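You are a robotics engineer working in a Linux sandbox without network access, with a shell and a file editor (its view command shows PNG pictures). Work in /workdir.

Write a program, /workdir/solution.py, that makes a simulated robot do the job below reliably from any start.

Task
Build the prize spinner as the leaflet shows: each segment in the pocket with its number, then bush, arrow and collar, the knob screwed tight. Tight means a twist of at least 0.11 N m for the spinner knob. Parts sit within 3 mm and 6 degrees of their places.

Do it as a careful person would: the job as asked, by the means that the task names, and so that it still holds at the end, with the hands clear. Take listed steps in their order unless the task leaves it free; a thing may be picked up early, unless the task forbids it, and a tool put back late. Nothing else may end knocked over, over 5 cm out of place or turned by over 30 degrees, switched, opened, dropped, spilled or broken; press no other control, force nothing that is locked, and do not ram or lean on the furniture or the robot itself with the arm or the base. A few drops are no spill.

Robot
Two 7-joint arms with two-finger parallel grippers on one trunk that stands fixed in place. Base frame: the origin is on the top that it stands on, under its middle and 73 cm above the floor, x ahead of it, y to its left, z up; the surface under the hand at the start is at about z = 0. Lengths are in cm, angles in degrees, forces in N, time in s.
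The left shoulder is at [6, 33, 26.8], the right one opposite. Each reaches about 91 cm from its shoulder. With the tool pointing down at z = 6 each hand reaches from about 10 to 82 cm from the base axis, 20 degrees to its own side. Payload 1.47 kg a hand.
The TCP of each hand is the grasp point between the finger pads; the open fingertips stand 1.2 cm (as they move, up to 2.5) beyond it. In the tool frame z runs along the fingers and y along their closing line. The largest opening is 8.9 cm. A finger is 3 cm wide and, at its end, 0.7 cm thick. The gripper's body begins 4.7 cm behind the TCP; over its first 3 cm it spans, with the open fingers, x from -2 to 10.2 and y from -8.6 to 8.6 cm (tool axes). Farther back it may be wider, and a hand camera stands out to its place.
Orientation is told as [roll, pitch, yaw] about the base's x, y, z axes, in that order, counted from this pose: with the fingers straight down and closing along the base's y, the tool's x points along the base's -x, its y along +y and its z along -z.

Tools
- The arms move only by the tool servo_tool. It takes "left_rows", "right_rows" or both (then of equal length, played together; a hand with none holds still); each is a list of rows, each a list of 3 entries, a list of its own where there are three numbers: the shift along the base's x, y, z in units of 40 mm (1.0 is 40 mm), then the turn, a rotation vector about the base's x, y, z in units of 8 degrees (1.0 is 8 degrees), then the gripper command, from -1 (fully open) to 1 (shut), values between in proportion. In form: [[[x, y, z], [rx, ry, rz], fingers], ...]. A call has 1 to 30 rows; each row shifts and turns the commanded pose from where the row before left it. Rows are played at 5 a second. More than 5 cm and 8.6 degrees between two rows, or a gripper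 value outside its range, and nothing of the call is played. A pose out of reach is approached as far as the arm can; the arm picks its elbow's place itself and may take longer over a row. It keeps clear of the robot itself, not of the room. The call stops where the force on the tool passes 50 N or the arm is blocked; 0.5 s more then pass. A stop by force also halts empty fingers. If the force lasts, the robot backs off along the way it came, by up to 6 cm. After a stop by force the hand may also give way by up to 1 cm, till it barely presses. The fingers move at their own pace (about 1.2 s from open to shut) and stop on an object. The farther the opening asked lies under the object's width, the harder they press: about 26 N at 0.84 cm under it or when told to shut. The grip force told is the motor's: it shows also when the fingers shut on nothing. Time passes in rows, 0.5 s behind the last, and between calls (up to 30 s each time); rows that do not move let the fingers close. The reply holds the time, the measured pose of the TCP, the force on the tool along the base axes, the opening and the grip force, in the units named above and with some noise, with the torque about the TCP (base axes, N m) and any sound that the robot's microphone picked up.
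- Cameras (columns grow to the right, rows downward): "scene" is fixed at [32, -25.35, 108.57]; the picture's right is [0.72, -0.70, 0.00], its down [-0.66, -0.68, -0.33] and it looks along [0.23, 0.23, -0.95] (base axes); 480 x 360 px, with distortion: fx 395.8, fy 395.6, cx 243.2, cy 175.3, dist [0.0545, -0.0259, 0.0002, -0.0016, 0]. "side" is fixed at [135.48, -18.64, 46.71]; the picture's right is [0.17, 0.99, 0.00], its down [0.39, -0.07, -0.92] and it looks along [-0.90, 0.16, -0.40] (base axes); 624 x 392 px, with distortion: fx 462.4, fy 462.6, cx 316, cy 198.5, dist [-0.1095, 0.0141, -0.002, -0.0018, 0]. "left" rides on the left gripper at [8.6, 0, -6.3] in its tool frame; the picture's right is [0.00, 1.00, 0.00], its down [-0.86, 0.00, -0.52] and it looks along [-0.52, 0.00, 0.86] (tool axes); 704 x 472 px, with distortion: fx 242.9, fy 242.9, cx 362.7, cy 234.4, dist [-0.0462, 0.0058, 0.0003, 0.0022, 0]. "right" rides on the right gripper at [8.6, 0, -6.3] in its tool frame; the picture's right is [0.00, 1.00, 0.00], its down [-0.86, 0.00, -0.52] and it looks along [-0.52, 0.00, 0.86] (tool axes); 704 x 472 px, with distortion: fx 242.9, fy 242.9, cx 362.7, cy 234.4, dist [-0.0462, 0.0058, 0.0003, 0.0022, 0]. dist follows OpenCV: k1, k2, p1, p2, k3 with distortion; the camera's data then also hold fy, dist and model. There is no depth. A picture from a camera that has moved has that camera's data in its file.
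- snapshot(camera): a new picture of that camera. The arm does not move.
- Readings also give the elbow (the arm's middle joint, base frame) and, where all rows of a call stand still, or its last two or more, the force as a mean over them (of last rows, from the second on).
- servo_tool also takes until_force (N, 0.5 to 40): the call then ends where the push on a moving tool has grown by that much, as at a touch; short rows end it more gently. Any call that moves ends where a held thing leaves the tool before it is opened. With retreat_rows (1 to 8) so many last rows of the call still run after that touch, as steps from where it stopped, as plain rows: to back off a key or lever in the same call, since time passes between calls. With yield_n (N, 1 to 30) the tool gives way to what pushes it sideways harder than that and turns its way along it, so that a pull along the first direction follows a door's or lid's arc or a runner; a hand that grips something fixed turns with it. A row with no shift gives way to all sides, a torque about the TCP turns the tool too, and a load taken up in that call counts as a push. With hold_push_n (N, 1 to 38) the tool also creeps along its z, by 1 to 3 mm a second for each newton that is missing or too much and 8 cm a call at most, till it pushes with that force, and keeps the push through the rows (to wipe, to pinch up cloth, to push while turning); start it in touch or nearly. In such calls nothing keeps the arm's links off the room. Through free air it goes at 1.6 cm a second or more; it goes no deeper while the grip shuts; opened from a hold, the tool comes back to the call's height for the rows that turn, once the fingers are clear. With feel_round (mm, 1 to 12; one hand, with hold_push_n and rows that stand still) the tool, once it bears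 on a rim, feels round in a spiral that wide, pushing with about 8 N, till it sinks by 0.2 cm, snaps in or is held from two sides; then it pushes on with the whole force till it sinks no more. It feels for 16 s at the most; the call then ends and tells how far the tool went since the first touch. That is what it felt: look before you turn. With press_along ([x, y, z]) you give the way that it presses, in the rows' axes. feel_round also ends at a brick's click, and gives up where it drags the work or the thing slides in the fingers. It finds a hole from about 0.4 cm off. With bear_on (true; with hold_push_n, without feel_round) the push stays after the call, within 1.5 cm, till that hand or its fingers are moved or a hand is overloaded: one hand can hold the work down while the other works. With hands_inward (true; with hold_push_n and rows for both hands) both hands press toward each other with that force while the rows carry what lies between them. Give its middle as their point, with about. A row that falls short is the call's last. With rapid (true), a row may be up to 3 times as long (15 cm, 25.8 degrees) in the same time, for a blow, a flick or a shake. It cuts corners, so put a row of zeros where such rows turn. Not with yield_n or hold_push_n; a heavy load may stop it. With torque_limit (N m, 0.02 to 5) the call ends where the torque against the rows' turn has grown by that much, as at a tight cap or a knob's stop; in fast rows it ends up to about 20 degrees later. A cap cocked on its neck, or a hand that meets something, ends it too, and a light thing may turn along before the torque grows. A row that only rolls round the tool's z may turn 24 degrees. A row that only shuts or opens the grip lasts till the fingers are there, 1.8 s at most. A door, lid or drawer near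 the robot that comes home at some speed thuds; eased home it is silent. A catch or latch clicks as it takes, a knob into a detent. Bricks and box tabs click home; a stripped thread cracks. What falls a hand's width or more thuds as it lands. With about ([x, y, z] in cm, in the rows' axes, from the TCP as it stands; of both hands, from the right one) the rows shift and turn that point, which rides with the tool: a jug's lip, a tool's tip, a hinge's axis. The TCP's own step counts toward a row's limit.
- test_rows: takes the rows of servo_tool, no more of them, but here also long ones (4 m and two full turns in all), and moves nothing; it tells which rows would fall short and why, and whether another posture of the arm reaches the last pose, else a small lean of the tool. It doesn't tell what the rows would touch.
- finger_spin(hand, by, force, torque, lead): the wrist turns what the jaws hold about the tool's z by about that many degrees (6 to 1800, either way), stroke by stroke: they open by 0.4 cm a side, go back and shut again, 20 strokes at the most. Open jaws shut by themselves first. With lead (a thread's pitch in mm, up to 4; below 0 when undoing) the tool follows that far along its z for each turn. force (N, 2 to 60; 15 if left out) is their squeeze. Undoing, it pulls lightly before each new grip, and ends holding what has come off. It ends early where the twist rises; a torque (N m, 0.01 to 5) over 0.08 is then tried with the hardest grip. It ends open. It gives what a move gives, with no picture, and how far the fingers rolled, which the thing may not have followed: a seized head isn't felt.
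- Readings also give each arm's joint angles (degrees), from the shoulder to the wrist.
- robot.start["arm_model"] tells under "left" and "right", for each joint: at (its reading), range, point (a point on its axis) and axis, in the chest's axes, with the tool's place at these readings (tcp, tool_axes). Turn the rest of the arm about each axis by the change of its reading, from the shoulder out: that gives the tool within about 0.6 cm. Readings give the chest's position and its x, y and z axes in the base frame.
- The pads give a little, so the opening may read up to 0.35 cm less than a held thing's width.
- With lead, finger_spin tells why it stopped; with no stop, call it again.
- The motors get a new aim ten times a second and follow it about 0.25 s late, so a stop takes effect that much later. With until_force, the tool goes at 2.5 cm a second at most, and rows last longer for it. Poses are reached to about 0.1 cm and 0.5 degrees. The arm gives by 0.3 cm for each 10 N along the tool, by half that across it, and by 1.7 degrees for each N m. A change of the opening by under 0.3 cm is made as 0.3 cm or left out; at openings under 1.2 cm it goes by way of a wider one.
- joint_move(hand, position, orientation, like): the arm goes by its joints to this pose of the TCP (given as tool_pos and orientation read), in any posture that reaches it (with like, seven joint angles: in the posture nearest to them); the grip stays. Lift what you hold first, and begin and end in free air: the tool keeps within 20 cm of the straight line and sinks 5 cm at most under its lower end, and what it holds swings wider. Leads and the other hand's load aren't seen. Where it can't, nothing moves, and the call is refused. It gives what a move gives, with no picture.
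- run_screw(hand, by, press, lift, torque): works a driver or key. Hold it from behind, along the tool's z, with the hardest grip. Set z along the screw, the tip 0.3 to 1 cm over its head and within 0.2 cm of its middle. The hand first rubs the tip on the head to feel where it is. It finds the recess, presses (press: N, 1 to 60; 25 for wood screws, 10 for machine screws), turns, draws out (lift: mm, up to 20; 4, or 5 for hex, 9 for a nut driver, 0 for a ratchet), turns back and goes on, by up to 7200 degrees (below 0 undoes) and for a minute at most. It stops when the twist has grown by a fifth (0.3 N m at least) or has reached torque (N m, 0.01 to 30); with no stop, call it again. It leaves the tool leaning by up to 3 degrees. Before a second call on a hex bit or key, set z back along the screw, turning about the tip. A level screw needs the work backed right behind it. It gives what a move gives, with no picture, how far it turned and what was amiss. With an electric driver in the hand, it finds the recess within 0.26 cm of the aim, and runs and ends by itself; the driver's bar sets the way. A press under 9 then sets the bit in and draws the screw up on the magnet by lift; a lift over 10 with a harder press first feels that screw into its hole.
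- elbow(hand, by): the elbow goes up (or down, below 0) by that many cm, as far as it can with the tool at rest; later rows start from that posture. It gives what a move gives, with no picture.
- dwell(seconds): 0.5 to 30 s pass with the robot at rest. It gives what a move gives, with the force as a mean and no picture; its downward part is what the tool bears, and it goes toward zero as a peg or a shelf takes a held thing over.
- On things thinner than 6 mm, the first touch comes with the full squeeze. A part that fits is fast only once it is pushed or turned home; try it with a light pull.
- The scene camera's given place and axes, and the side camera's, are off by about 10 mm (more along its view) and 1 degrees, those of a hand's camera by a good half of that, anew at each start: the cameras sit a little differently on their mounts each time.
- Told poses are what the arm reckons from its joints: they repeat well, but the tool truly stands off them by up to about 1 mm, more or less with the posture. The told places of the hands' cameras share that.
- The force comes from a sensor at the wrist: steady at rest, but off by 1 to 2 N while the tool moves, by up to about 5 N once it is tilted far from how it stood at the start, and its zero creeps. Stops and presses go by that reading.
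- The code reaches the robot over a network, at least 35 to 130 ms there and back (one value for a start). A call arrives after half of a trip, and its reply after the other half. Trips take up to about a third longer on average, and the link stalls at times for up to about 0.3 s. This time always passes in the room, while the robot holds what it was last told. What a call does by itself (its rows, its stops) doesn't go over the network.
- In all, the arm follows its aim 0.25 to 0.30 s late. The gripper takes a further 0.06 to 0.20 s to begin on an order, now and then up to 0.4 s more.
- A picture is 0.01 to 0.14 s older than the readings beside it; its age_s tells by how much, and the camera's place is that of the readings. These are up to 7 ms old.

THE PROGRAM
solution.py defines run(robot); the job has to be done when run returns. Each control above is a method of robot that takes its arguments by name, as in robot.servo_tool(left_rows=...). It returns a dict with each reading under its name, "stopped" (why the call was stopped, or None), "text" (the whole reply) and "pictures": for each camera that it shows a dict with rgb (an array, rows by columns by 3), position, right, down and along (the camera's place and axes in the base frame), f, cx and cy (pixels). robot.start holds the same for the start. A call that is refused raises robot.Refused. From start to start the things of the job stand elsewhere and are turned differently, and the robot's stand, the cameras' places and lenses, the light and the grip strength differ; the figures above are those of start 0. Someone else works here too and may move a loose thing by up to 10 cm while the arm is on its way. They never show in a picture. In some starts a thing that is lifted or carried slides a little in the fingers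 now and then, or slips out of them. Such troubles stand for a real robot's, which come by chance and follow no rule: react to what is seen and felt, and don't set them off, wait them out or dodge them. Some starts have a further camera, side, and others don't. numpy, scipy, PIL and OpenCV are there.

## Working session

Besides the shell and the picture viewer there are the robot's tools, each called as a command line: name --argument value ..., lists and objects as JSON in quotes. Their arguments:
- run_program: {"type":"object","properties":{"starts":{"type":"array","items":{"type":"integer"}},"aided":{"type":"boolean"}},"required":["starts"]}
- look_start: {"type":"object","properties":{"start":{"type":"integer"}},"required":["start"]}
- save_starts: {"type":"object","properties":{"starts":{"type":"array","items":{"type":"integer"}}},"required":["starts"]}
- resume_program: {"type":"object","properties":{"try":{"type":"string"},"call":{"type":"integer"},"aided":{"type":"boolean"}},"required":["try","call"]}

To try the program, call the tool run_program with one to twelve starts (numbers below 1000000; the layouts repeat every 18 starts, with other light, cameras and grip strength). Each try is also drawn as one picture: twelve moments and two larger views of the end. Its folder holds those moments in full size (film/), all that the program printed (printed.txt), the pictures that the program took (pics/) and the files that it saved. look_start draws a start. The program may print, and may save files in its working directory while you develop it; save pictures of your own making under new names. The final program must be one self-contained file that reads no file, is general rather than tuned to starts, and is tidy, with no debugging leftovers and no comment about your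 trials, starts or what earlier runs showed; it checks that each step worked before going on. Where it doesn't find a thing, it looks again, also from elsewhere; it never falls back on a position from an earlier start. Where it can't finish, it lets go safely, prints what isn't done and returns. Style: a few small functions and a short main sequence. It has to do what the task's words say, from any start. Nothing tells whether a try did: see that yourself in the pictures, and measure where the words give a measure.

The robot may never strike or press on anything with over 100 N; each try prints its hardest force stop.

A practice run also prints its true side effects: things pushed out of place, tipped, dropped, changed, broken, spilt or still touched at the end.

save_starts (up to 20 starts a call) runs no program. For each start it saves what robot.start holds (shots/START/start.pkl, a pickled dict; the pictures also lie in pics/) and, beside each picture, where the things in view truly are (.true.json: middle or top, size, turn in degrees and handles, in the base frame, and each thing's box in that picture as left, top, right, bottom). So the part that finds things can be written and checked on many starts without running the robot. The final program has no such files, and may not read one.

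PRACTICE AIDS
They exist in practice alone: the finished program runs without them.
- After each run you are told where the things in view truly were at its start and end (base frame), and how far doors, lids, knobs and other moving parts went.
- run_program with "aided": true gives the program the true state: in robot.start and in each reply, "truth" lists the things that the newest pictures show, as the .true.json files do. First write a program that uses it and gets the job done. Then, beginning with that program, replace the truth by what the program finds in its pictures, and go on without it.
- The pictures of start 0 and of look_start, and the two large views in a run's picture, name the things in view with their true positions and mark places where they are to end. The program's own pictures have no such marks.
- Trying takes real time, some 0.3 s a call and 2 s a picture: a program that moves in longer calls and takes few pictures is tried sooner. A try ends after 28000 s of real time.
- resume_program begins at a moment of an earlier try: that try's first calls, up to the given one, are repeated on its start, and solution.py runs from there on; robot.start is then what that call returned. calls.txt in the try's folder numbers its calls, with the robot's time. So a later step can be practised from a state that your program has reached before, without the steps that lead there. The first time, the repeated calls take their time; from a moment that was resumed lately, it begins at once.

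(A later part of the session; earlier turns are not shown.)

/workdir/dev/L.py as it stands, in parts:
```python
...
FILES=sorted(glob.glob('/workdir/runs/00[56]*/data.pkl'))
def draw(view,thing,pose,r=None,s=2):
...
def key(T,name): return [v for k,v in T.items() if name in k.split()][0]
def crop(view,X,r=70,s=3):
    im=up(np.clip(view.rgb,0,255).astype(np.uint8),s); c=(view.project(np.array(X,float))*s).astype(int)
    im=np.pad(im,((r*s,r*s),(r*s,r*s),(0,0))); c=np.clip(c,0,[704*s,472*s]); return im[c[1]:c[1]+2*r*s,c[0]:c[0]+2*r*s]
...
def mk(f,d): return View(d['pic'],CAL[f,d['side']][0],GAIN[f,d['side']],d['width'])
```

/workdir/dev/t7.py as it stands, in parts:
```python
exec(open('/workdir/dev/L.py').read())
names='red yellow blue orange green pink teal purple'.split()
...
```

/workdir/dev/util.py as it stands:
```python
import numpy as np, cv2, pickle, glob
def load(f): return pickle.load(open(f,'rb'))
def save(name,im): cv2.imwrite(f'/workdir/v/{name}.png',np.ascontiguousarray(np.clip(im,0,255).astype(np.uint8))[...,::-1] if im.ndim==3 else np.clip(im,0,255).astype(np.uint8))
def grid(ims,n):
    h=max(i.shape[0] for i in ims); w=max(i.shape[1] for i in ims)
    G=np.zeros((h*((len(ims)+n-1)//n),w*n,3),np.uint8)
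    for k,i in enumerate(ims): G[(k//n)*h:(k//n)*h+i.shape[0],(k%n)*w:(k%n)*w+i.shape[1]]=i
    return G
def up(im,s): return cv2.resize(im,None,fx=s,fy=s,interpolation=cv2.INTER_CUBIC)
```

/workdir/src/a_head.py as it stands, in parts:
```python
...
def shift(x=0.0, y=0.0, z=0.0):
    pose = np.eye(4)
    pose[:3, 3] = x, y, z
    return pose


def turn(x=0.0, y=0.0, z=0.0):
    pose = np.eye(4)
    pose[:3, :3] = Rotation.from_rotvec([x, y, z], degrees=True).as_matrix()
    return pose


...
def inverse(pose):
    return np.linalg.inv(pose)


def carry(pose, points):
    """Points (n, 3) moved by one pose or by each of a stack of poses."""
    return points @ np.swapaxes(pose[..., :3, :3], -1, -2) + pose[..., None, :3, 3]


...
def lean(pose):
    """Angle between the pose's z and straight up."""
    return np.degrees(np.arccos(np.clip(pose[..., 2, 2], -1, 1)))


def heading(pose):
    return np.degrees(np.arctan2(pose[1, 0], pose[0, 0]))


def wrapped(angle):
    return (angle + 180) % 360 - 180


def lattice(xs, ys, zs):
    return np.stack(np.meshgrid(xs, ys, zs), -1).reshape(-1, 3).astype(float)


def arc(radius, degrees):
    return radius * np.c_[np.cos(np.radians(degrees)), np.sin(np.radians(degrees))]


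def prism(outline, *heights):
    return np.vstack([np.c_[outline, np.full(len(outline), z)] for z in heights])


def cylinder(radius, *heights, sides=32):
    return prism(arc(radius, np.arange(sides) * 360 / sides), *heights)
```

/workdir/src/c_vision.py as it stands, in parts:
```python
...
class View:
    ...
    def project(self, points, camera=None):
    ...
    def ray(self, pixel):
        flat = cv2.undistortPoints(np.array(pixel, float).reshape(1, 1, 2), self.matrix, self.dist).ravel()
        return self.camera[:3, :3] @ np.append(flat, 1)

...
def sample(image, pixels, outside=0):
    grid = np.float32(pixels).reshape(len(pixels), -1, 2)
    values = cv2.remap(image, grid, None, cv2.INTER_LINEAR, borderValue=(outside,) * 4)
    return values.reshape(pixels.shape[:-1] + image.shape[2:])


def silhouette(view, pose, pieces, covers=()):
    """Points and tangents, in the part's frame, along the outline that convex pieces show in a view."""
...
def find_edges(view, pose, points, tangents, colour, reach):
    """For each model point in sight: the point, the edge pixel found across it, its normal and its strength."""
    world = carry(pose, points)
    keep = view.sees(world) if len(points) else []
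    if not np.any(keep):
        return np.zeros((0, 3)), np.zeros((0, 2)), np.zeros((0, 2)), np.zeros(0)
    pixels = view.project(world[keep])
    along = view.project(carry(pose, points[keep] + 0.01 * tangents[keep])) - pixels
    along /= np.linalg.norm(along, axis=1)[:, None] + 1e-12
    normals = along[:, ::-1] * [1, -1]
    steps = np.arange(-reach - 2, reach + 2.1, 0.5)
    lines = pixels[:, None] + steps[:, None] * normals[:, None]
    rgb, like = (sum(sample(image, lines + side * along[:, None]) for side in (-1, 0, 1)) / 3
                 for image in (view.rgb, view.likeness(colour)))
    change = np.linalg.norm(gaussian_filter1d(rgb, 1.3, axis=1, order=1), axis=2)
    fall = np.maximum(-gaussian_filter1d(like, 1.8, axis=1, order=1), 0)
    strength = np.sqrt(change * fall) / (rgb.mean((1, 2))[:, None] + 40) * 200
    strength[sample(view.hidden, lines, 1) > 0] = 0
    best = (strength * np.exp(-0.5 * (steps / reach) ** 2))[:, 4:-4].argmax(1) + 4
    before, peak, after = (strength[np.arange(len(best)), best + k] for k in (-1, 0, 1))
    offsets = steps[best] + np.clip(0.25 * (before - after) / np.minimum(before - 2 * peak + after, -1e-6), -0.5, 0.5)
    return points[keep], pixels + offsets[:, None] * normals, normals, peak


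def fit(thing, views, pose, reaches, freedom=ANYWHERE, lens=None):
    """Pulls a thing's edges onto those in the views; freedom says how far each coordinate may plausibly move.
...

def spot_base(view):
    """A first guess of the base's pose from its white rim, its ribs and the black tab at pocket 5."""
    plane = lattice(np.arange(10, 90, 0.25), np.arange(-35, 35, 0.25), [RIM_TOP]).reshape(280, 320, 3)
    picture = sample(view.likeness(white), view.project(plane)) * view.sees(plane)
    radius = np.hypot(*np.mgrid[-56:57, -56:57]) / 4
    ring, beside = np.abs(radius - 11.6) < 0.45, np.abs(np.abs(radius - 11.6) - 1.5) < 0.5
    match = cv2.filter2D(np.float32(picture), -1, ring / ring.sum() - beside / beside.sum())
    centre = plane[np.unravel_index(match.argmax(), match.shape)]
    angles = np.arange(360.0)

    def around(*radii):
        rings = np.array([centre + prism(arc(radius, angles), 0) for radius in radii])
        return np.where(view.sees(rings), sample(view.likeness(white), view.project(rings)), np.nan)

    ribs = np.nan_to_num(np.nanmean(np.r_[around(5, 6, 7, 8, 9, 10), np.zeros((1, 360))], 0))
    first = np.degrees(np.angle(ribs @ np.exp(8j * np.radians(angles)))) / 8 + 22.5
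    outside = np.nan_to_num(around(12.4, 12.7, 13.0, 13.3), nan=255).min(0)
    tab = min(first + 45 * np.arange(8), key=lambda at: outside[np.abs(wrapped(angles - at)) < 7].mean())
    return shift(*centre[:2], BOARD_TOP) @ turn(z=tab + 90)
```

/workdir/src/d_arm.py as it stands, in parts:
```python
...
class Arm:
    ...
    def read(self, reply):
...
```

View /workdir/v/a.png

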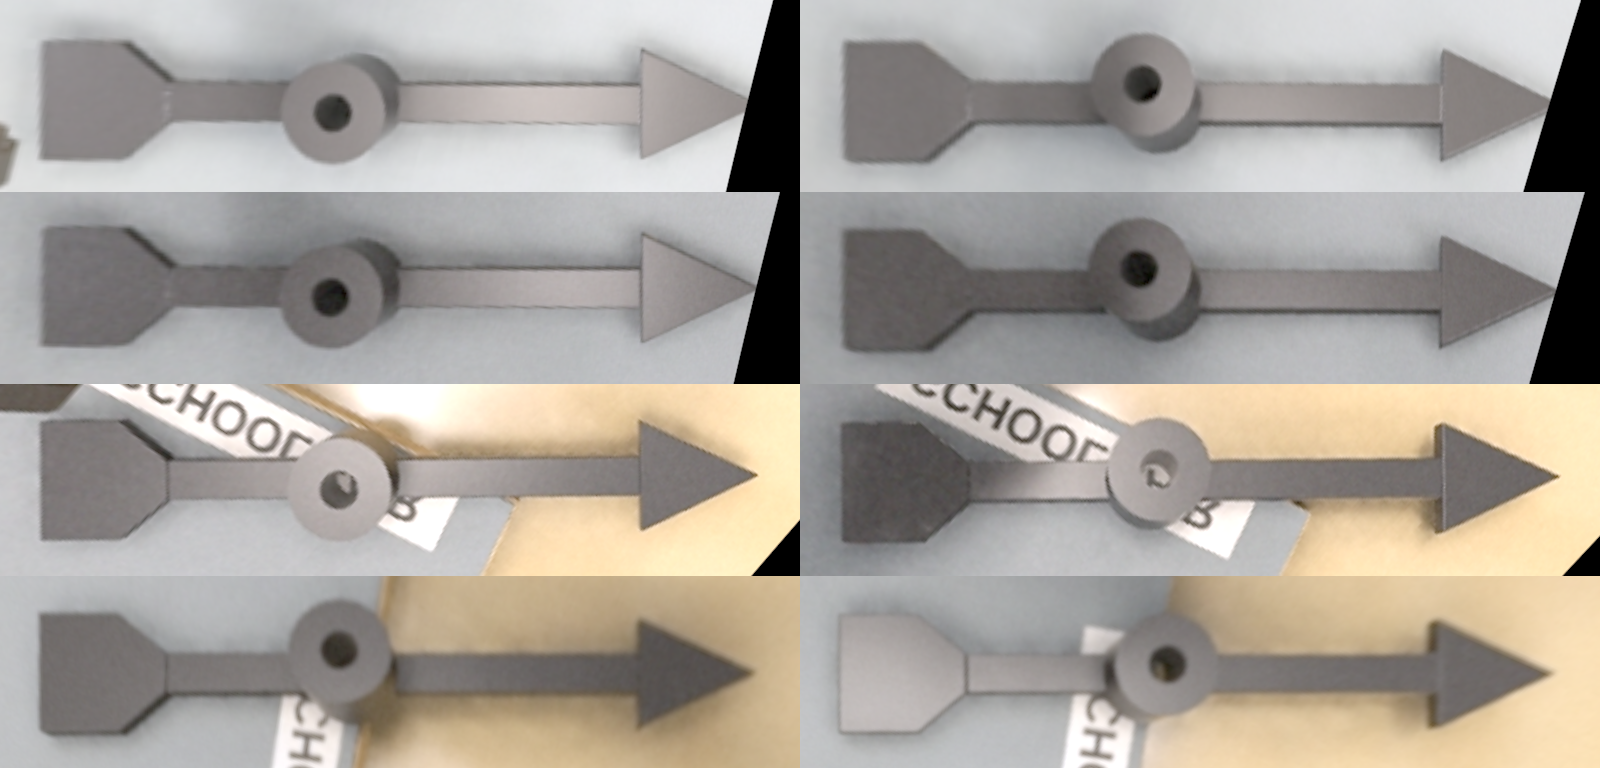

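```bash
cd /workdir; cat > dev/t6.py <<'E'
exec(open('/workdir/dev/L.py').read())
ims=[]
for f in FILES:
  D=load(f)
  for tag in('bush','collar','knob'):
    d=[d for d in D if d['tag']==tag][len(ims)%2]
    v=mk(f,d); t=key(d['truth'],tag); ims.append(crop(v,t['centre'],40,3).copy()); cv2.putText(ims[-1],str(t['tilt']),(4,14),0,.5,(255,255,255))
save('a',grid(ims,6))
E
python3 dev/t6.py
```

```text
(no output)
```

View /workdir/v/a.png

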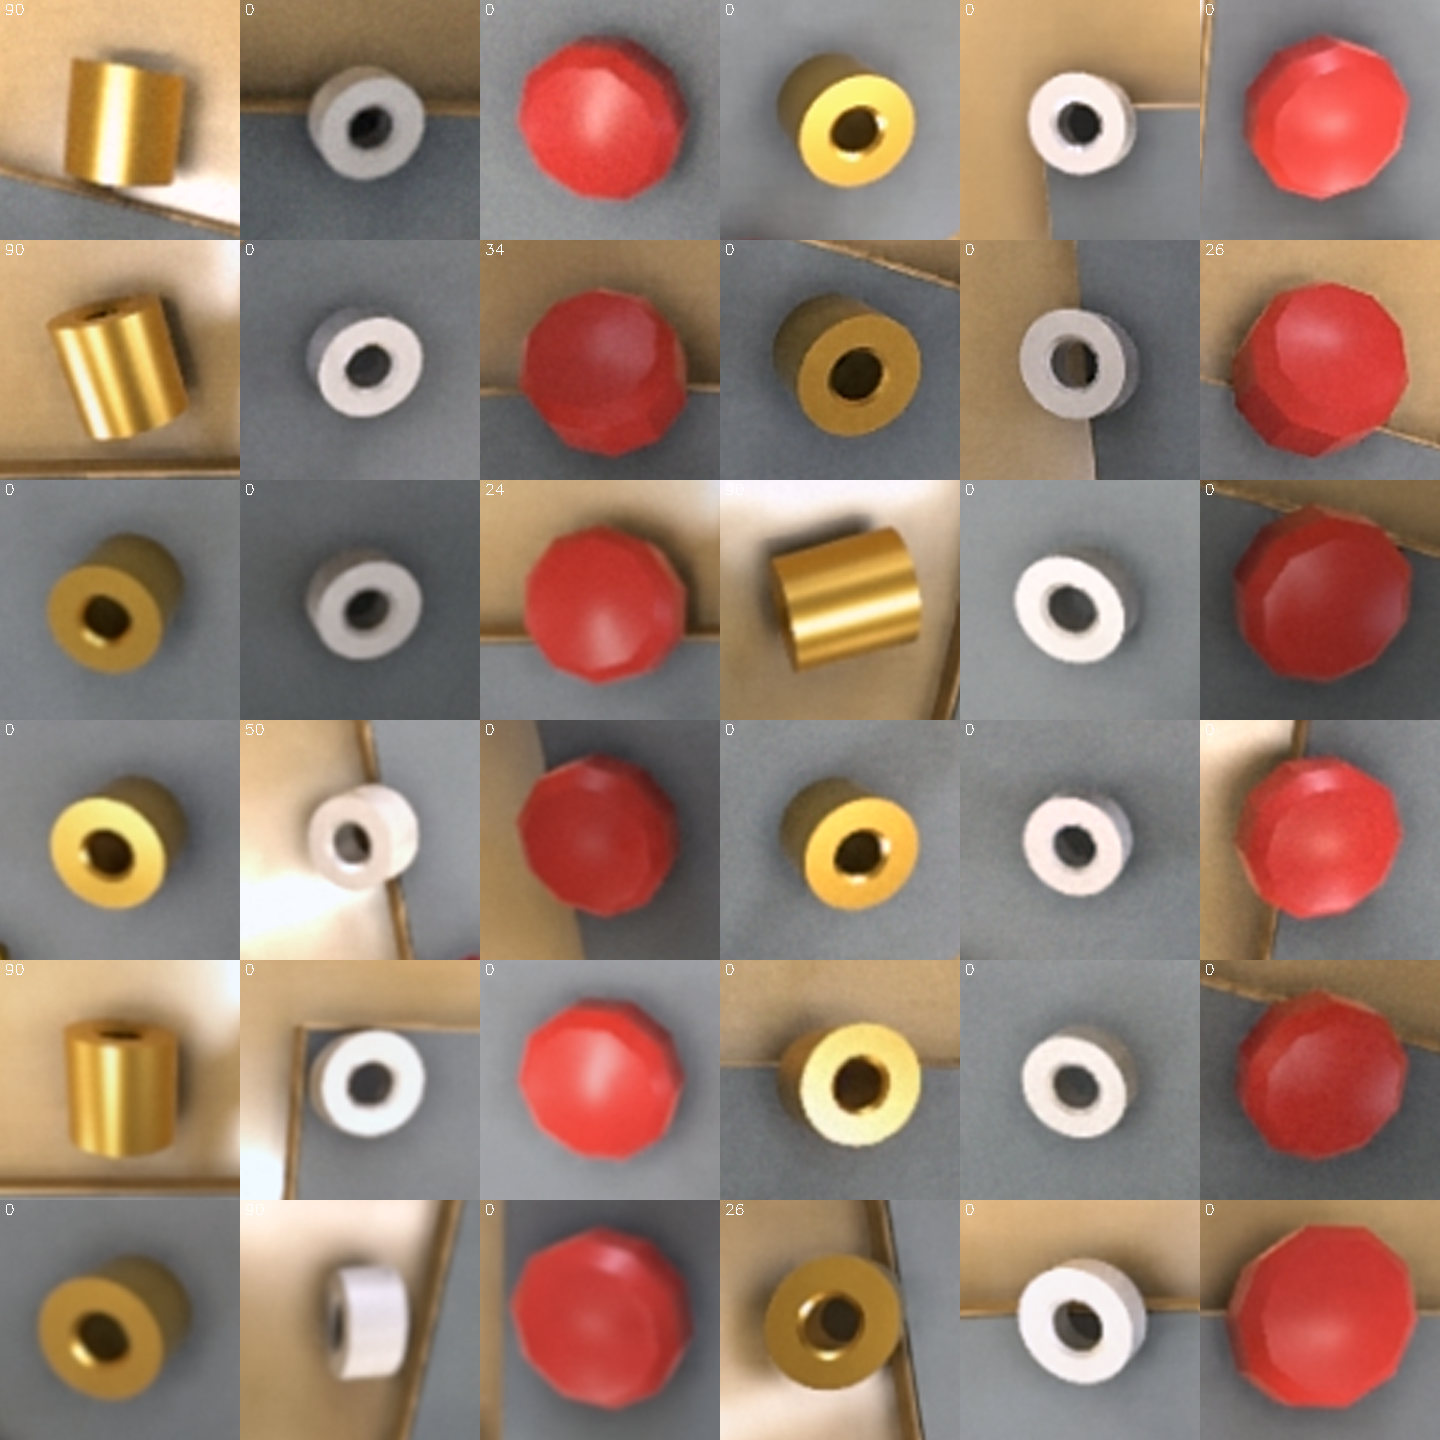

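```bash
cd /workdir; cat > src/b_parts.py <<'E'
# ---------------------------------------------------------------- the kit

BOARD_TOP, POCKET_FLOOR, RIM_TOP, SPINDLE_TOP = 0.9, 2.3, 2.9, 8.5
PEG_CIRCLE = 6.8
ANYWHERE = np.array([3, 3, 3, 40, 40, 40])
LEVEL = np.array([3, 3, 0.002, 0.01, 0.01, 40])


def white(rgb):
    return rgb.min(-1)


def bright(rgb):
    return rgb.max(-1)


def black(rgb):
    return 255 - rgb.max(-1)


def tint(hue, spread, palest):
    """How much each pixel of a white-balanced picture looks like a paint."""
    def likeness(rgb):
        hues, saturations, _ = cv2.split(cv2.cvtColor(cv2.blur(rgb, (2, 2)), cv2.COLOR_RGB2HSV))
        return 255 * np.exp(-0.5 * (wrapped(hues - hue) / spread) ** 2) * np.clip((saturations - palest) / 0.15, 0, 1)
    return likeness


def circle(radius, height, count=36):
    """Points and tangents of a circle that encloses the colour sought when seen from above."""
    angles = np.arange(count) * 360 / count
    return prism(arc(radius, angles), height), prism(arc(1, angles - 90), 0)


class Base:
    """The spinner's base. Its frame stands on the board under the spindle, with pocket 3 along x."""

    def __init__(self):
        angles = np.arange(1.5, 360, 3)
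        outer, inner = angles[np.abs(angles - 270) > 15], angles[np.abs(angles % 45 - 22.5) > 4]
        points, tangents = [arc(12.22, outer), arc(10.98, inner)], [-arc(1, outer + 90), arc(1, inner + 90)]
        for rib in np.arange(22.5, 360, 45):
            for side in (1, -1):
                points.append(np.linspace(3.2, 10.2, 12)[:, None] * arc(1, rib) + arc(0.14 * side, rib + 90))
                tangents.append(np.tile(arc(side, rib), (12, 1)))
        self.lines = prism(np.vstack(points), RIM_TOP - BOARD_TOP), prism(np.vstack(tangents), 0)

    def edges(self, view, pose):
        return [(*self.lines, white)]


@dataclass(eq=False)
class Part:
    """A loose part. Its frame stands on its underside, on the axis of the round piece by which it is held."""
    name: str
    colour: object
    pieces: list
    radius: float
    held: tuple
    rests: list
    covers: tuple = ()
    bore: float = 0.0
    outline: object = None

    def edges(self, view, pose):
        found = [(*silhouette(view, pose, self.pieces, self.covers), self.outline)]
        eye = carry(inverse(pose), view.camera[None, :3, 3])[0]
        if self.bore and abs(eye[2]) > 0.35 * np.linalg.norm(eye):
            side = np.sign(eye[2])
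            points, tangents = circle(self.radius, self.held[1] * (side > 0))
            near = points[:, :2] @ eye[:2] > self.radius ** 2
            found.append((points[near], side * tangents[near], None))
            points, tangents = circle(self.bore, self.held[1] * (side > 0), 24)
            found.append((points, -side * tangents, bright))
        return found


def spun(step, tilts=(0,)):
    return [turn(z=yaw) @ turn(y=tilt) for tilt in tilts for yaw in range(0, 360, step)]


def segment(name, colour):
    outline = np.vstack([arc(10.85, np.linspace(-21.3, 21.3, 7)), [[2.66, 0.86], [2.66, -0.86]]]) - [PEG_CIRCLE, 0]
    return Part(name + " segment", colour, [prism(outline, 0, 0.6)], 0.7, (0.6, 2.2), spun(15),
                covers=(cylinder(0.72, 0.6, 2.2),), outline=colour)


RED, BRASS = tint(3, 9, 0.3), tint(41, 10, 0.48)
BASE = Base()
SEGMENTS = [segment("red", RED), segment("yellow", tint(47, 6, 0.43)), segment("blue", tint(217, 15, 0.2)),
            segment("orange", tint(21, 6, 0.43)), segment("green", tint(114, 20, 0.18)),
            segment("pink", tint(344, 9, 0.2)), segment("teal", tint(176, 14, 0.2)),
            segment("purple", tint(278, 18, 0.18))]
BUSH = Part("bush", BRASS, [cylinder(1.1, 0, 2.2)], 1.1, (0, 2.2), [np.eye(4)] + spun(45, (35, 90)),
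            bore=0.47, outline=BRASS)
ARROW = Part("arrow", black, [cylinder(1.2, 0, 1.4), lattice([-4.9, 7.1], [-0.5, 0.5], [0, 0.4]),
                              prism(np.array([[7, 1.4], [7, -1.4], [10, 0]]), 0, 0.4),
                              prism(np.array([[-8, 1.5], [-8, -1.5], [-5.9, 1.5], [-5.9, -1.5], [-4.8, 0.5],
                                              [-4.8, -0.5]]), 0, 0.4)], 1.2, (0, 1.4), spun(8), bore=0.44)
COLLAR = Part("collar", white, [cylinder(1.0, 0, 1.0)], 1.0, (0, 1.0), [np.eye(4)] + spun(45, (45, 90)), bore=0.45)
KNOB = Part("knob", RED, [np.vstack([cylinder(1.6, 0, 1.3, sides=10), cylinder(1.1, 1.65, sides=10), [[0, 0, 1.8]]])],
            1.52, (0, 1.3), spun(180) + spun(45, (30,)), outline=RED)
PARTS = SEGMENTS + [BUSH, ARROW, COLLAR, KNOB]


E
python3 - <<'E'
s=open('/workdir/src/c_vision.py').read()
old=s[s.index("    rgb, like = (sum"):s.index("    strength[sample(view.hidden")]
new='''
    def across(image):
        return sum(sample(image, lines + side * along[:, None]) for side in (-1, 0, 1)) / 3

    rgb = across(view.rgb)
    change = np.linalg.norm(gaussian_filter1d(rgb, 1.3, axis=1, order=1), axis=2)
    fall = -gaussian_filter1d(across(view.likeness(colour)), 1.8, axis=1, order=1) if colour else change / 2
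    strength = np.sqrt(change * np.maximum(fall, 0)) / (rgb.mean((1, 2))[:, None] + 40) * 200
'''
s=s.replace(old,new)
open('/workdir/src/c_vision.py','w').write(s)
E
cat > dev/t8.py <<'E'
exec(open('/workdir/dev/L.py').read())
# segment geometry: residuals per edge class
R=[]
for f in FILES:
  D=load(f)
  for tag in('red','yellow','blue','orange','teal','purple'):
    ds=[d for d in D if d['tag']==tag]
    if not ds: continue
    V=[mk(f,d) for d in ds]; t=key(ds[-1]['truth'],tag); P=[p for p in SEGMENTS if tag in p.name][0]
    if t['tilt']>1: continue
    p0=shift(*t['centre'][:2],.9)@turn(z=t['yaw']+90)
    t0=time.time(); p,s=fit(P,V,p0,(10,6,4,3,2,2)); t0=time.time()-t0
    out=[]
    for v in V:
        pts,pix,n,st=find_edges(v,p,*P.edges(v,p)[0],3)
        for a,u,k in zip(pts,pix,st):
            r=v.ray(u); c=inverse(p); o=carry(c,v.camera[None,:3,3])[0]; r=c[:3,:3]@r; q=o+r*(a[2]-o[2])/r[2]
            if k>3 and (a[2]<.01 or a[2]>.59): out.append(q)
    R+=out
    if len(R)<9000: print(tag,round(s,2),p[:3,3]-p0[:3,3],round(lean(p),1),round(wrapped(heading(p)-heading(p0)),1),round(t0,2))
R=np.array(R); R[:,0]+=PEG_CIRCLE; np.save('dev/seg.npy',R)
for z in(0,.6):
  Q=R[np.abs(R[:,2]-z)<.02]; r=np.hypot(Q[:,0],Q[:,1]); a=np.degrees(np.arctan2(Q[:,1],Q[:,0]))
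  print('z',z,'outer',np.array([np.median(r[(r>10.5)&(np.abs(np.abs(a)-k)<.5)]) for k in range(0,20)]))
  print('inner',np.array([np.median(Q[(Q[:,0]<3)&(np.abs(np.abs(Q[:,1])-k)<.1),0]) for k in (.1,.3,.5,.7)]))
  g=Q[:,0]*np.sin(np.pi/8)-np.abs(Q[:,1])*np.cos(np.pi/8)
  print('side gap',np.array([np.median(g[(np.abs(r-k)<.5)&(g<.5)]) for k in range(4,11)])*10)
E
python3 dev/t8.py
```

```text
red 0.7 [0.11 0.1  0.18] 2.4 0.4 0.04
yellow 0.89 [-0.01  0.06  0.07] 1.9 0.4 0.03
blue 0.68 [0.07 0.16 0.05] 2.3 1.3 0.03
orange 0.93 [-0.03  0.08  0.05] 1.3 0.1 0.03
teal 0.85 [ 0.01 -0.08  0.12] 0.6 0.4 0.03
purple 0.69 [0.02 0.06 0.06] 0.5 0.7 0.03
red 0.77 [-0.12 -0.12  0.15] 1.9 0.6 0.03
yellow 0.96 [0.02 0.17 0.04] 1.0 0.6 0.03
blue 0.83 [-0.25 -0.06  0.05] 1.9 0.2 0.03
teal 0.83 [0.   0.12 0.04] 4.6 -0.3 0.03
purple 0.74 [-0.16 -0.08  0.01] 1.7 0.1 0.03
red 0.9 [-0.03 -0.02  0.11] 0.3 0.5 0.03
yellow 0.92 [0.01 0.08 0.07] 1.3 0.5 0.03
blue 0.79 [-0.03 -0.02  0.1 ] 0.4 0.5 0.03
orange 0.93 [-0.02  0.1   0.09] 1.5 -0.0 0.03
purple 0.8 [-0.17 -0.1  -0.02] 2.6 -0.2 0.03
red 0.72 [-0.06 -0.13  0.15] 2.4 0.4 0.03
yellow 0.85 [0.04 0.08 0.06] 1.8 0.4 0.03
blue 0.75 [-0.21 -0.2  -0.01] 0.7 0.3 0.03
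orange 0.94 [ 0.09 -0.03  0.07] 0.2 0.1 0.03
teal 0.86 [0.12 0.1  0.03] 0.5 0.4 0.03
purple 0.71 [-0.12 -0.16  0.08] 3.8 1.0 0.03
red 0.95 [-0.06 -0.13  0.12] 0.2 0.2 0.03
yellow 0.89 [0.02 0.1  0.05] 2.1 0.5 0.03
blue 0.81 [ 0.01 -0.12  0.07] 1.2 0.1 0.03
teal 0.81 [0.06 0.12 0.04] 2.3 -0.7 0.02
red 0.71 [0.01 0.24 0.2 ] 1.7 0.7 0.02
yellow 0.77 [0.02 0.08 0.08] 2.1 0.8 0.02
blue 0.65 [-0.04  0.27  0.06] 1.9 1.5 0.02
orange 0.83 [ 0.03 -0.    0.07] 1.1 0.7 0.02
teal 0.92 [0.03 0.07 0.03] 1.0 0.4 0.02
purple 0.83 [ 0.05  0.27 -0.01] 0.8 0.8 0.02
red 0.95 [-0.22 -0.17  0.12] 0.9 0.1 0.02
yellow 0.96 [-0.03  0.01  0.03] 1.2 0.3 0.02
blue 0.91 [-0.16 -0.19  0.12] 0.7 0.4 0.03
orange 0.92 [-0.03 -0.01  0.1 ] 1.8 -0.4 0.03
teal 0.95 [-0.03 -0.02  0.06] 0.2 0.2 0.03
red 0.84 [-0.06  0.06  0.16] 0.7 0.4 0.02
z 0 outer [10.84 10.84 10.83 10.83 10.82 10.83 10.84 10.84 10.84 10.84 10.83 10.83 10.84 10.84 10.85 10.85 10.85 10.84 10.84 10.85]
inner [2.66 2.67 2.67 2.7 ]
side gap [2.3  2.32 2.32 2.3  2.31 2.35 2.27]
z 0.6 outer [10.84 10.84 10.83 10.83 10.83 10.83 10.84 10.84 10.84 10.83 10.83 10.83 10.83 10.84 10.84 10.84 10.84 10.83 10.83 10.83]
inner [2.67 2.66 2.66 2.68]
side gap [2.2  2.21 2.23 2.23 2.24 2.24 2.26]
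```

```bash
cd /workdir; python3 - <<'E'
s=open('/workdir/src/c_vision.py').read()
s=s.replace('''def spot_base(view):''','''def footprint(part, rest, cell):
    """Match filter for a part at rest seen from above: its outline against a band around it."""
    half = int((max(np.abs(piece).max() for piece in part.pieces) + 1.6) / cell)
    mask = np.zeros((2 * half + 1,) * 2, np.uint8)
    for piece in part.pieces:
        corners = (carry(rest, piece - part.middle)[:, :2] / cell + half) * 16
        cv2.fillConvexPoly(mask, cv2.convexHull(corners.astype(np.int32)), 1, shift=4)
    band = (np.abs(cv2.distanceTransform(1 - mask, cv2.DIST_L2, 5) * cell - 0.7) < 0.4).astype(np.uint8)
    if part.bore and lean(rest) < 1:
        cv2.circle(mask, (half, half), int(part.bore / cell), 0, -1)
    return np.float32(mask / mask.sum() - band / band.sum())


def candidates(part, views, centre, span, height, allowed, count):
    """The likeliest spots for a part in a square about centre, each as poses in which it may rest there."""
    cell = 0.2
    xs, ys = (np.arange(-half, half, cell) + at for half, at in zip(span, centre))
    plane = lattice(xs, ys, [height]).reshape(len(ys), len(xs), 3)
    total, weight = np.zeros((2,) + plane.shape[:2], np.float32)
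    for view in views:
        pixels = view.project(plane)
        share = (sample(view.hidden, pixels, 1) == 0) / ((plane - view.camera[:3, 3]) ** 2).sum(-1)
        total += share * sample(view.likeness(part.colour), pixels)
        weight += share
    picture = np.where(weight > 0, total / (weight + 1e-12), np.median(total[weight > 0] / weight[weight > 0]))
    matches = np.array([cv2.filter2D(picture, -1, footprint(part, rest, cell)) for rest in part.rests])
    best, spots = matches.max(0) * allowed(plane), []
    while len(spots) < count and best.max() > 8:
        row, column = np.unravel_index(best.argmax(), best.shape)
        order = np.argsort(-matches[:, row, column])[:2] if part.radius < 1 or part is ARROW else range(len(matches))
        spots.append([shift(*plane[row, column]) @ part.rests[k] @ shift(*-part.middle) for k in order])
        best[np.linalg.norm(plane - plane[row, column], axis=-1) < 2.5] = 0
    return spots


def spot_base(view):''')
open('/workdir/src/c_vision.py','w').write(s)
s=open('/workdir/src/b_parts.py').read()
s=s.replace('''    def edges(self, view, pose):
        found =''','''    @property
    def middle(self):
        return np.array([0, 0, self.pieces[0][:, 2].max() / 2])

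    def edges(self, view, pose):
        found =''')
open('/workdir/src/b_parts.py','w').write(s)
E
cat >> dev/L.py <<'E'
def tagof(P): return P.name.split()[0]
def tpos(P,t):
    c=np.array(t['centre'],float)
    if P is ARROW: c[:2]-=arc(1,t['yaw'])[0]
    return c
E
cat > dev/t9.py <<'E'
exec(open('/workdir/dev/L.py').read())
for f in FILES:
  D=load(f); V=[mk(f,d) for d in D if d['tag']=='survey']; T=D[-1]['truth']; out=[]; t0=time.time()
  for P in PARTS:
    def allowed(pl):
        ok=(pl[...,1]<23)&(np.hypot(pl[...,0]-48,pl[...,1]-4.3)>12.6)&(np.hypot(pl[...,0],pl[...,1])>7)
        if P not in SEGMENTS:
            for S in SEGMENTS: 
                t=key(T,tagof(S)); q=carry(inverse(shift(*t['centre'])@turn(z=t['yaw']+90)),pl); 
                ok&=~((np.abs(q[...,0])<4.3)&(np.abs(q[...,1])<(q[...,0]+7.2)*.414))
        return ok
    C=candidates(P,V,(48,0),(46,27),1.4,allowed,6); t=tpos(P,key(T,tagof(P)))
    e=[np.linalg.norm(c[0][:2,3]+(c[0][:3,:3]@P.middle)[:2]-t[:2]) for c in C]; k=int(np.argmin(e))
    out.append(f"{tagof(P)[:3]}:{k}/{e[k]:.1f}"+(f"/{wrapped(heading(C[k][0])-key(T,tagof(P))['yaw']-(90 if P in SEGMENTS else 0)):.0f}" if P in SEGMENTS or P is ARROW else ''))
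  print(f.split('/')[-2][4:],' '.join(out),round(time.time()-t0,1))
E
python3 dev/t9.py
```

```text
start0 red:0/0.1/-6 yel:0/0.2/-7 blu:0/0.4/-4 ora:0/0.2/-7 gre:0/0.2/5 pin:0/0.1/7 tea:0/0.2/8 pur:0/0.4/2 bus:0/0.2 arr:0/0.4/0 col:0/0.2 kno:0/0.3 3.4
start3 red:0/0.4/-6 yel:0/0.2/-7 blu:0/0.5/4 ora:0/0.5/8 gre:0/0.1/5 pin:0/0.3/7 tea:0/0.1/-1 pur:0/0.2/-3 bus:0/0.4 arr:0/0.4/0 col:1/0.4 kno:0/0.2 3.5
start19 red:0/0.3/-6 yel:0/0.2/-7 blu:0/0.2/-4 ora:0/0.2/-7 gre:0/0.2/5 pin:0/0.1/7 tea:0/0.6/-6 pur:0/0.3/-2 bus:0/0.3 arr:0/0.3/0 col:1/0.4 kno:0/0.2 3.5
start22 red:0/0.1/-6 yel:0/0.2/-7 blu:0/0.1/7 ora:0/0.1/-1 gre:0/0.1/5 pin:0/0.1/7 tea:0/0.2/-3 pur:0/0.2/3 bus:0/0.6 arr:0/0.3/2 col:2/0.4 kno:0/0.2 3.3
start23 red:0/0.1/-6 yel:0/0.2/-7 blu:0/0.3/6 ora:0/0.4/-11 gre:0/0.1/5 pin:0/0.1/7 tea:0/0.1/-5 pur:0/0.8/5 bus:0/0.4 arr:0/0.3/3 col:0/0.3 kno:0/0.1 3.3
start27 red:0/0.3/-6 yel:0/0.2/-7 blu:0/0.3/-3 ora:0/0.1/1 gre:0/0.3/5 pin:0/0.1/7 tea:0/0.1/6 pur:0/0.3/-3 bus:0/0.3 arr:0/0.2/0 col:0/0.2 kno:0/0.2 3.3
start29 red:0/0.3/-6 yel:0/0.3/-7 blu:0/0.4/-4 ora:0/0.1/4 gre:0/0.1/5 pin:0/0.1/7 tea:0/0.1/6 pur:0/0.5/4 bus:0/0.6 arr:0/0.3/-6 col:0/0.1 kno:0/0.3 3.4
start30 red:0/0.3/-6 yel:0/0.2/-7 blu:0/0.2/-4 ora:0/0.2/-7 gre:0/0.1/5 pin:0/0.1/7 tea:0/0.3/-3 pur:0/0.2/-3 bus:0/0.5 arr:0/0.5/-1 col:0/0.2 kno:0/0.1 3.5
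start31 red:0/0.3/-6 yel:0/0.2/-7 blu:0/0.4/-1 ora:0/0.1/-3 gre:0/0.1/5 pin:0/0.1/7 tea:0/0.4/-5 pur:0/0.2/-3 bus:0/0.2 arr:0/0.1/0 col:0/0.5 kno:0/0.3 3.3
start32 red:0/0.1/-6 yel:0/0.2/-7 blu:0/0.9/0 ora:0/0.1/-5 gre:0/0.1/5 pin:0/0.1/7 tea:0/0.2/-5 pur:0/0.6/4 bus:0/0.7 arr:0/0.2/0 col:1/0.1 kno:0/0.2 3.4
start33 red:0/0.3/-6 yel:0/0.2/-2 blu:0/0.3/-4 ora:0/0.2/-4 gre:0/0.1/5 pin:0/0.1/7 tea:0/0.5/7 pur:0/0.3/-6 bus:0/0.3 arr:0/0.2/0 col:0/0.4 kno:0/0.3 3.5
start35 red:0/0.3/-6 yel:0/0.1/-7 blu:0/0.4/-4 ora:0/0.3/4 gre:0/0.1/5 pin:0/0.1/7 tea:0/0.1/6 pur:0/0.2/-3 bus:0/0.3 arr:0/0.5/-2 col:0/0.3 kno:0/0.1 3.1
```

```bash
cd /workdir
cat > dev/t10.py <<'E'
exec(open('/workdir/dev/L.py').read())
names=sys.argv[1:]; ims=[]
for f in FILES:
  D=load(f); out=[]; t0=time.time()
  for P in PARTS:
    ds=[d for d in D if d['tag']==tagof(P)]
    if not ds or tagof(P) not in names: continue
    V=[mk(f,d) for d in ds]; t=key(ds[-1]['truth'],tagof(P)); c=tpos(P,t)
    C=candidates(P,V,c[:2],(4,4) if P is not ARROW else (13,13),1.4,lambda pl:1,1)
    res=[fit(P,V,p,(12,8,6,4,3,2,2)) for p in C[0]]
    res.sort(key=lambda r:-r[1]); p,s=res[0]
    e=carry(p,P.middle[None])[0]-c
    out.append(f"{tagof(P)[:3]} s{s:.2f} e{e} tilt {lean(p):.0f}/{t['tilt']}")
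    ims.append(draw(V[0],P,p,r=40 if P is not ARROW else 160,s=3 if P is not ARROW else 1))
  print(f.split('/')[-2][9:],' | '.join(out),round(time.time()-t0,1))
save('a',grid(ims,6))
E
python3 dev/t10.py bush collar knob
```

```text
0 bus s0.81 e[-0.01  0.07  0.01] tilt 91/90 | col s0.87 e[-0.03 -0.01  0.06] tilt 1/0 | kno s0.84 e[-0.06 -0.   -0.01] tilt 5/0 2.6
3 bus s0.67 e[-0.02 -0.04 -0.09] tilt 7/0 | col s0.87 e[ 0.04  0.05 -0.02] tilt 1/0 | kno s0.86 e[ 0.07  0.12 -0.01] tilt 5/0 2.5
19 bus s0.82 e[0.01 0.04 0.07] tilt 90/90 | col s0.87 e[-0.    0.    0.01] tilt 2/0 | kno s0.90 e[0.11 0.04 0.03] tilt 33/34 2.8
22 bus s0.62 e[-0.07  0.13 -0.07] tilt 8/0 | col s0.87 e[0.03 0.01 0.02] tilt 1/0 | kno s0.88 e[0.1  0.03 0.03] tilt 24/26 2.6
23 bus s0.65 e[-0.04 -0.06 -0.09] tilt 4/0 | col s0.80 e[0.01 0.03 0.01] tilt 2/0 | kno s0.89 e[-0.05  0.11 -0.04] tilt 25/24 2.6
27 bus s0.70 e[ 0.02 -0.02  0.06] tilt 89/90 | col s0.78 e[ 0.02 -0.01  0.01] tilt 2/0 | kno s0.82 e[-0.02 -0.01 -0.02] tilt 8/0 2.7
29 bus s0.66 e[-0.09  0.03 -0.07] tilt 6/0 | col s0.77 e[-0.07  0.01  0.02] tilt 50/50 | kno s0.87 e[-0.01 -0.02 -0.02] tilt 3/0 2.3
30 bus s0.65 e[ 0.05 -0.15 -0.02] tilt 7/0 | col s0.85 e[ 0.04 -0.03  0.  ] tilt 1/0 | kno s0.84 e[ 0.04 -0.03 -0.02] tilt 4/0 2.4
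31 bus s0.82 e[-0.03  0.08  0.04] tilt 90/90 | col s0.83 e[0.03 0.03 0.03] tilt 1/0 | kno s0.89 e[-0.05  0.02 -0.03] tilt 7/0 2.5
32 bus s0.71 e[ 0.06  0.   -0.11] tilt 2/0 | col s0.85 e[ 0.01  0.   -0.01] tilt 2/0 | kno s0.91 e[-0.02  0.01 -0.08] tilt 5/0 2.4
33 bus s0.60 e[-0.05 -0.13 -0.06] tilt 7/0 | col s0.84 e[ 0.01 -0.08  0.13] tilt 95/90 | kno s0.85 e[0.01 0.06 0.03] tilt 4/0 2.4
35 bus s0.75 e[-0.02 -0.1  -0.02] tilt 23/26 | col s0.90 e[-0.09 -0.03  0.06] tilt 1/0 | kno s0.87 e[ 0.01 -0.02  0.04] tilt 4/0 2.6
```

View /workdir/v/a.png

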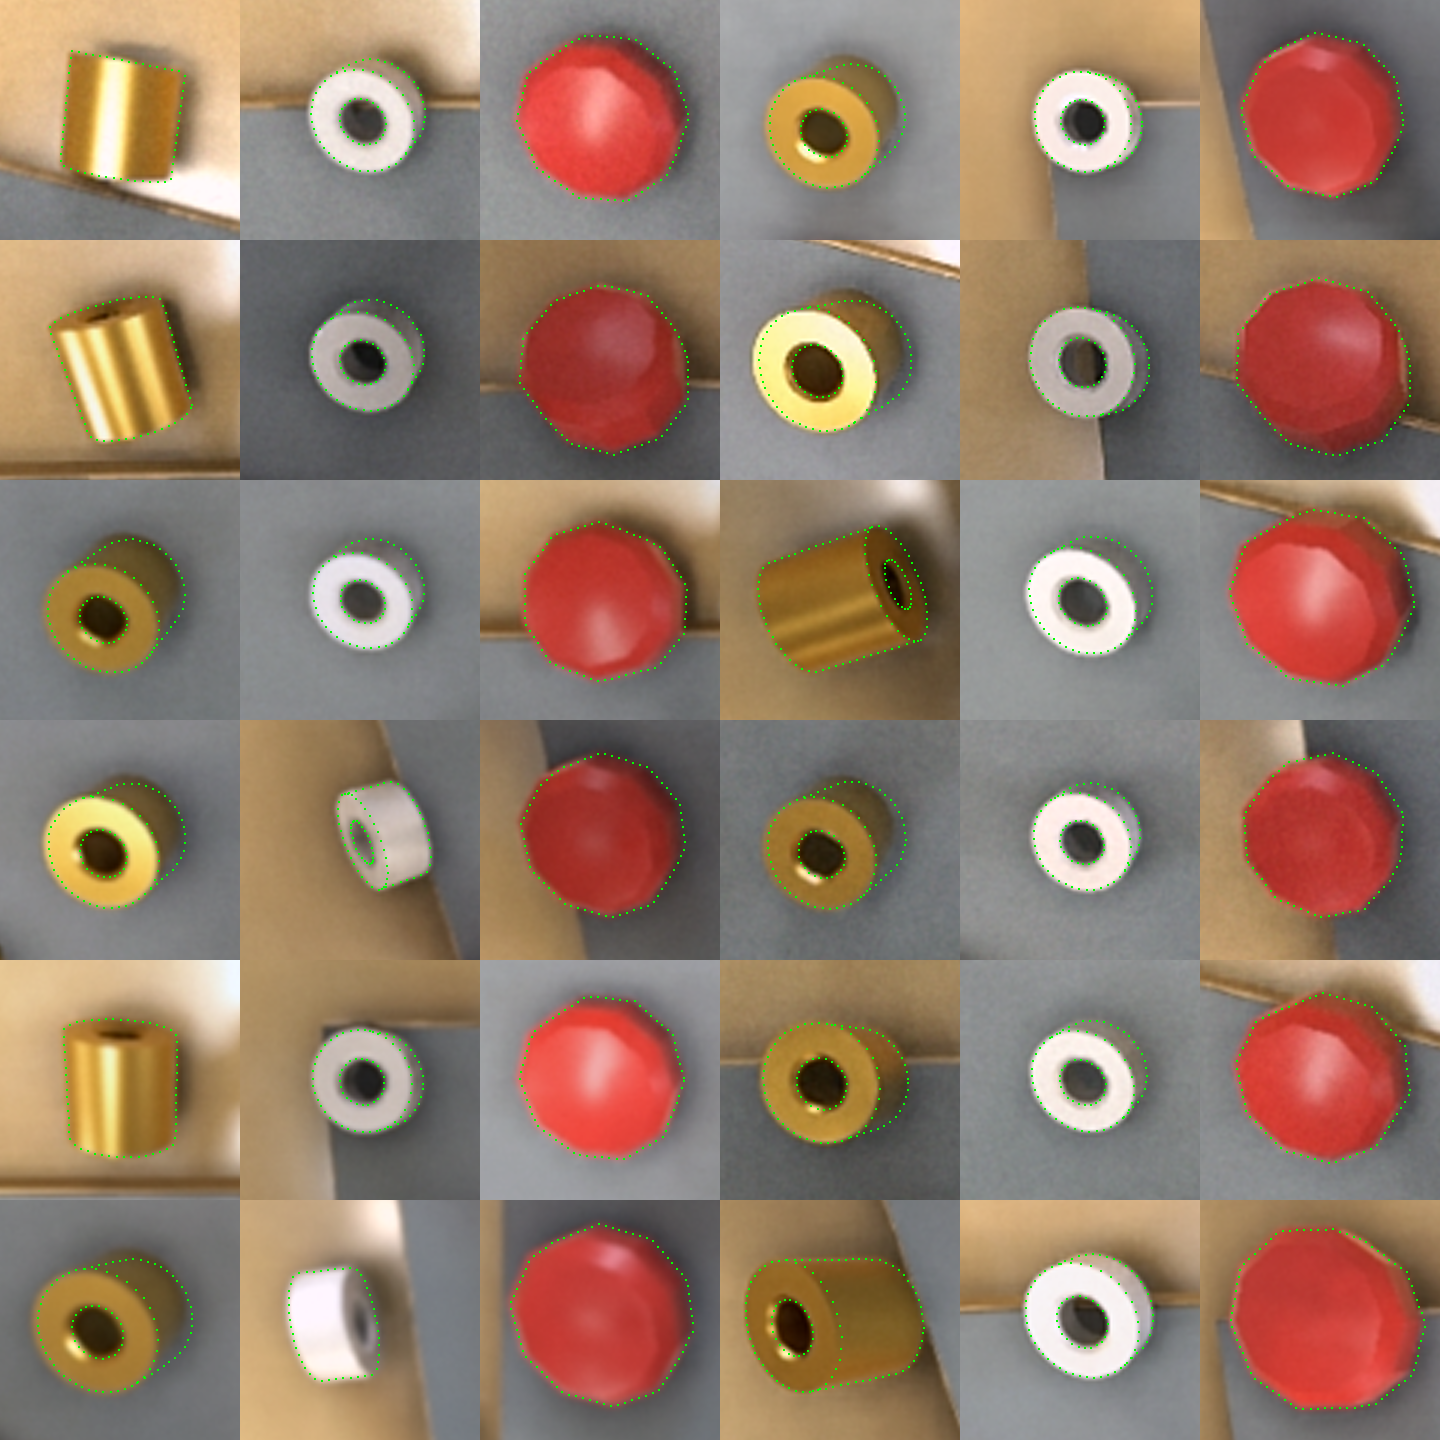

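```bash
cd /workdir; python3 - <<'E'
s=open('/workdir/src/b_parts.py').read()
s=s.replace('''def tint(''','''def vivid(rgb):
    return 400 * (1 - rgb.min(-1) / (rgb.max(-1) + 5))


def tint(''')
s=s.replace("bore=0.47, outline=BRASS","bore=0.47, outline=vivid")
open('/workdir/src/b_parts.py','w').write(s)
E
cat > dev/t11.py <<'E'
exec(open('/workdir/dev/L.py').read())
import dataclasses
name=sys.argv[1]; P0=[p for p in PARTS if tagof(p)==name][0]; I=[]
for f in FILES:
    ds=[d for d in load(f) if d['tag']==name]; V=[mk(f,d) for d in ds]; t=key(ds[-1]['truth'],name); c=tpos(P0,t)
    C=candidates(P0,V,c[:2],(4,4) if P0 is not ARROW else (13,13),1.4,lambda pl:1,1)
    p,s=max([fit(P0,V,p,(12,8,6,4,3,2,2)) for p in C[0]],key=lambda r:r[1]); I.append((V,p,t,c))
def make(x):
    if name=='knob': return dataclasses.replace(P0,pieces=[np.vstack([cylinder(x[0],x[1],x[2],sides=10),cylinder(x[5],0,sides=10),cylinder(x[3],x[4],sides=10),[[0,0,1.8]]])])
    if name in('bush','collar'): return dataclasses.replace(P0,pieces=[cylinder(x[0],0,x[1])],radius=x[0],held=(0,x[1]),bore=x[2])
    if name=='arrow':
        r,w,h,a,b,hw,t0,t1,t2,tw,bo=x
        return dataclasses.replace(P0,pieces=[cylinder(r,0,1.4),lattice([t2-.1,a+.1],[-w,w],[0,h]),prism(np.array([[a,hw],[a,-hw],[b,0]]),0,h),prism(np.array([[t0,tw],[t0,-tw],[t1,tw],[t1,-tw],[t2,w],[t2,-w]]),0,h)],radius=r,bore=bo)
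x=np.array({'knob':[1.6,0,1.3,1.1,1.65,1.5],'bush':[1.1,2.2,.47],'collar':[1,1,.45],'arrow':[1.2,.5,.4,7,10,1.4,-8,-5.9,-4.8,1.5,.44]}[name],float)
def score(x):
    P=make(x); return np.mean([fit(P,V,p,(3,2))[1] for V,p,t,c in I])
best=score(x); print(best)
for st in(.1,.05,.025):
  for rep in range(2):
    for i in range(len(x)):
        for sg in(1,-1):
            y=x.copy(); y[i]+=sg*st; s=score(y)
            if s>best+2e-4: best,x=s,y; break
    P=make(x); I=[(V,fit(P,V,p,(4,3,2,2))[0],t,c) for V,p,t,c in I]; best=score(x)
np.set_printoptions(precision=3); print(name,best,x); np.set_printoptions(precision=2)
print('tilt',[(round(lean(p)),t['tilt']) for V,p,t,c in I]); E=np.array([carry(p,P.middle[None])[0]-c for V,p,t,c in I]); print(E.mean(0),E.std(0))
E
(python3 dev/t11.py knob; python3 dev/t11.py collar) > /tmp/a.txt & (python3 dev/t11.py bush; python3 dev/t11.py arrow); wait; cat /tmp/a.txt
```

```text
0.798040070555452
bush 0.8036121694501598 [1.1   2.2   0.445]
tilt [(91, 90), (1, 0), (90, 90), (0, 0), (1, 0), (90, 90), (1, 0), (1, 0), (90, 90), (0, 0), (1, 0), (24, 26)]
[0.   0.01 0.03] [0.02 0.05 0.04]
0.7319622334299413
arrow 0.8546950547519695 [ 1.2    0.5    0.3    7.2   10.2    1.4   -7.825 -5.825 -4.65   1.5    0.415]
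tilt [(8, 8), (0, 0), (0, 0), (0, 0), (1, 0), (0, 0), (6, 5), (26, 27), (0, 0), (0, 0), (0, 0), (5, 5)]
[-0.14  0.07  0.08] [0.07 0.1  0.05]
0.8729810114762676
knob 0.89381982847971 [1.6   0.125 1.275 1.1   1.65  1.575]
tilt [(4, 0), (4, 0), (32, 34), (25, 26), (25, 24), (6, 0), (3, 0), (4, 0), (5, 0), (3, 0), (3, 0), (2, 0)]
[0.01 0.02 0.01] [0.05 0.05 0.03]
0.8393811827061549
collar 0.8430010945696772 [1.    1.    0.425]
tilt [(2, 0), (1, 0), (2, 0), (1, 0), (2, 0), (2, 0), (49, 50), (2, 0), (1, 0), (2, 0), (95, 90), (1, 0)]
[-0.   -0.    0.03] [0.04 0.03 0.04]
```

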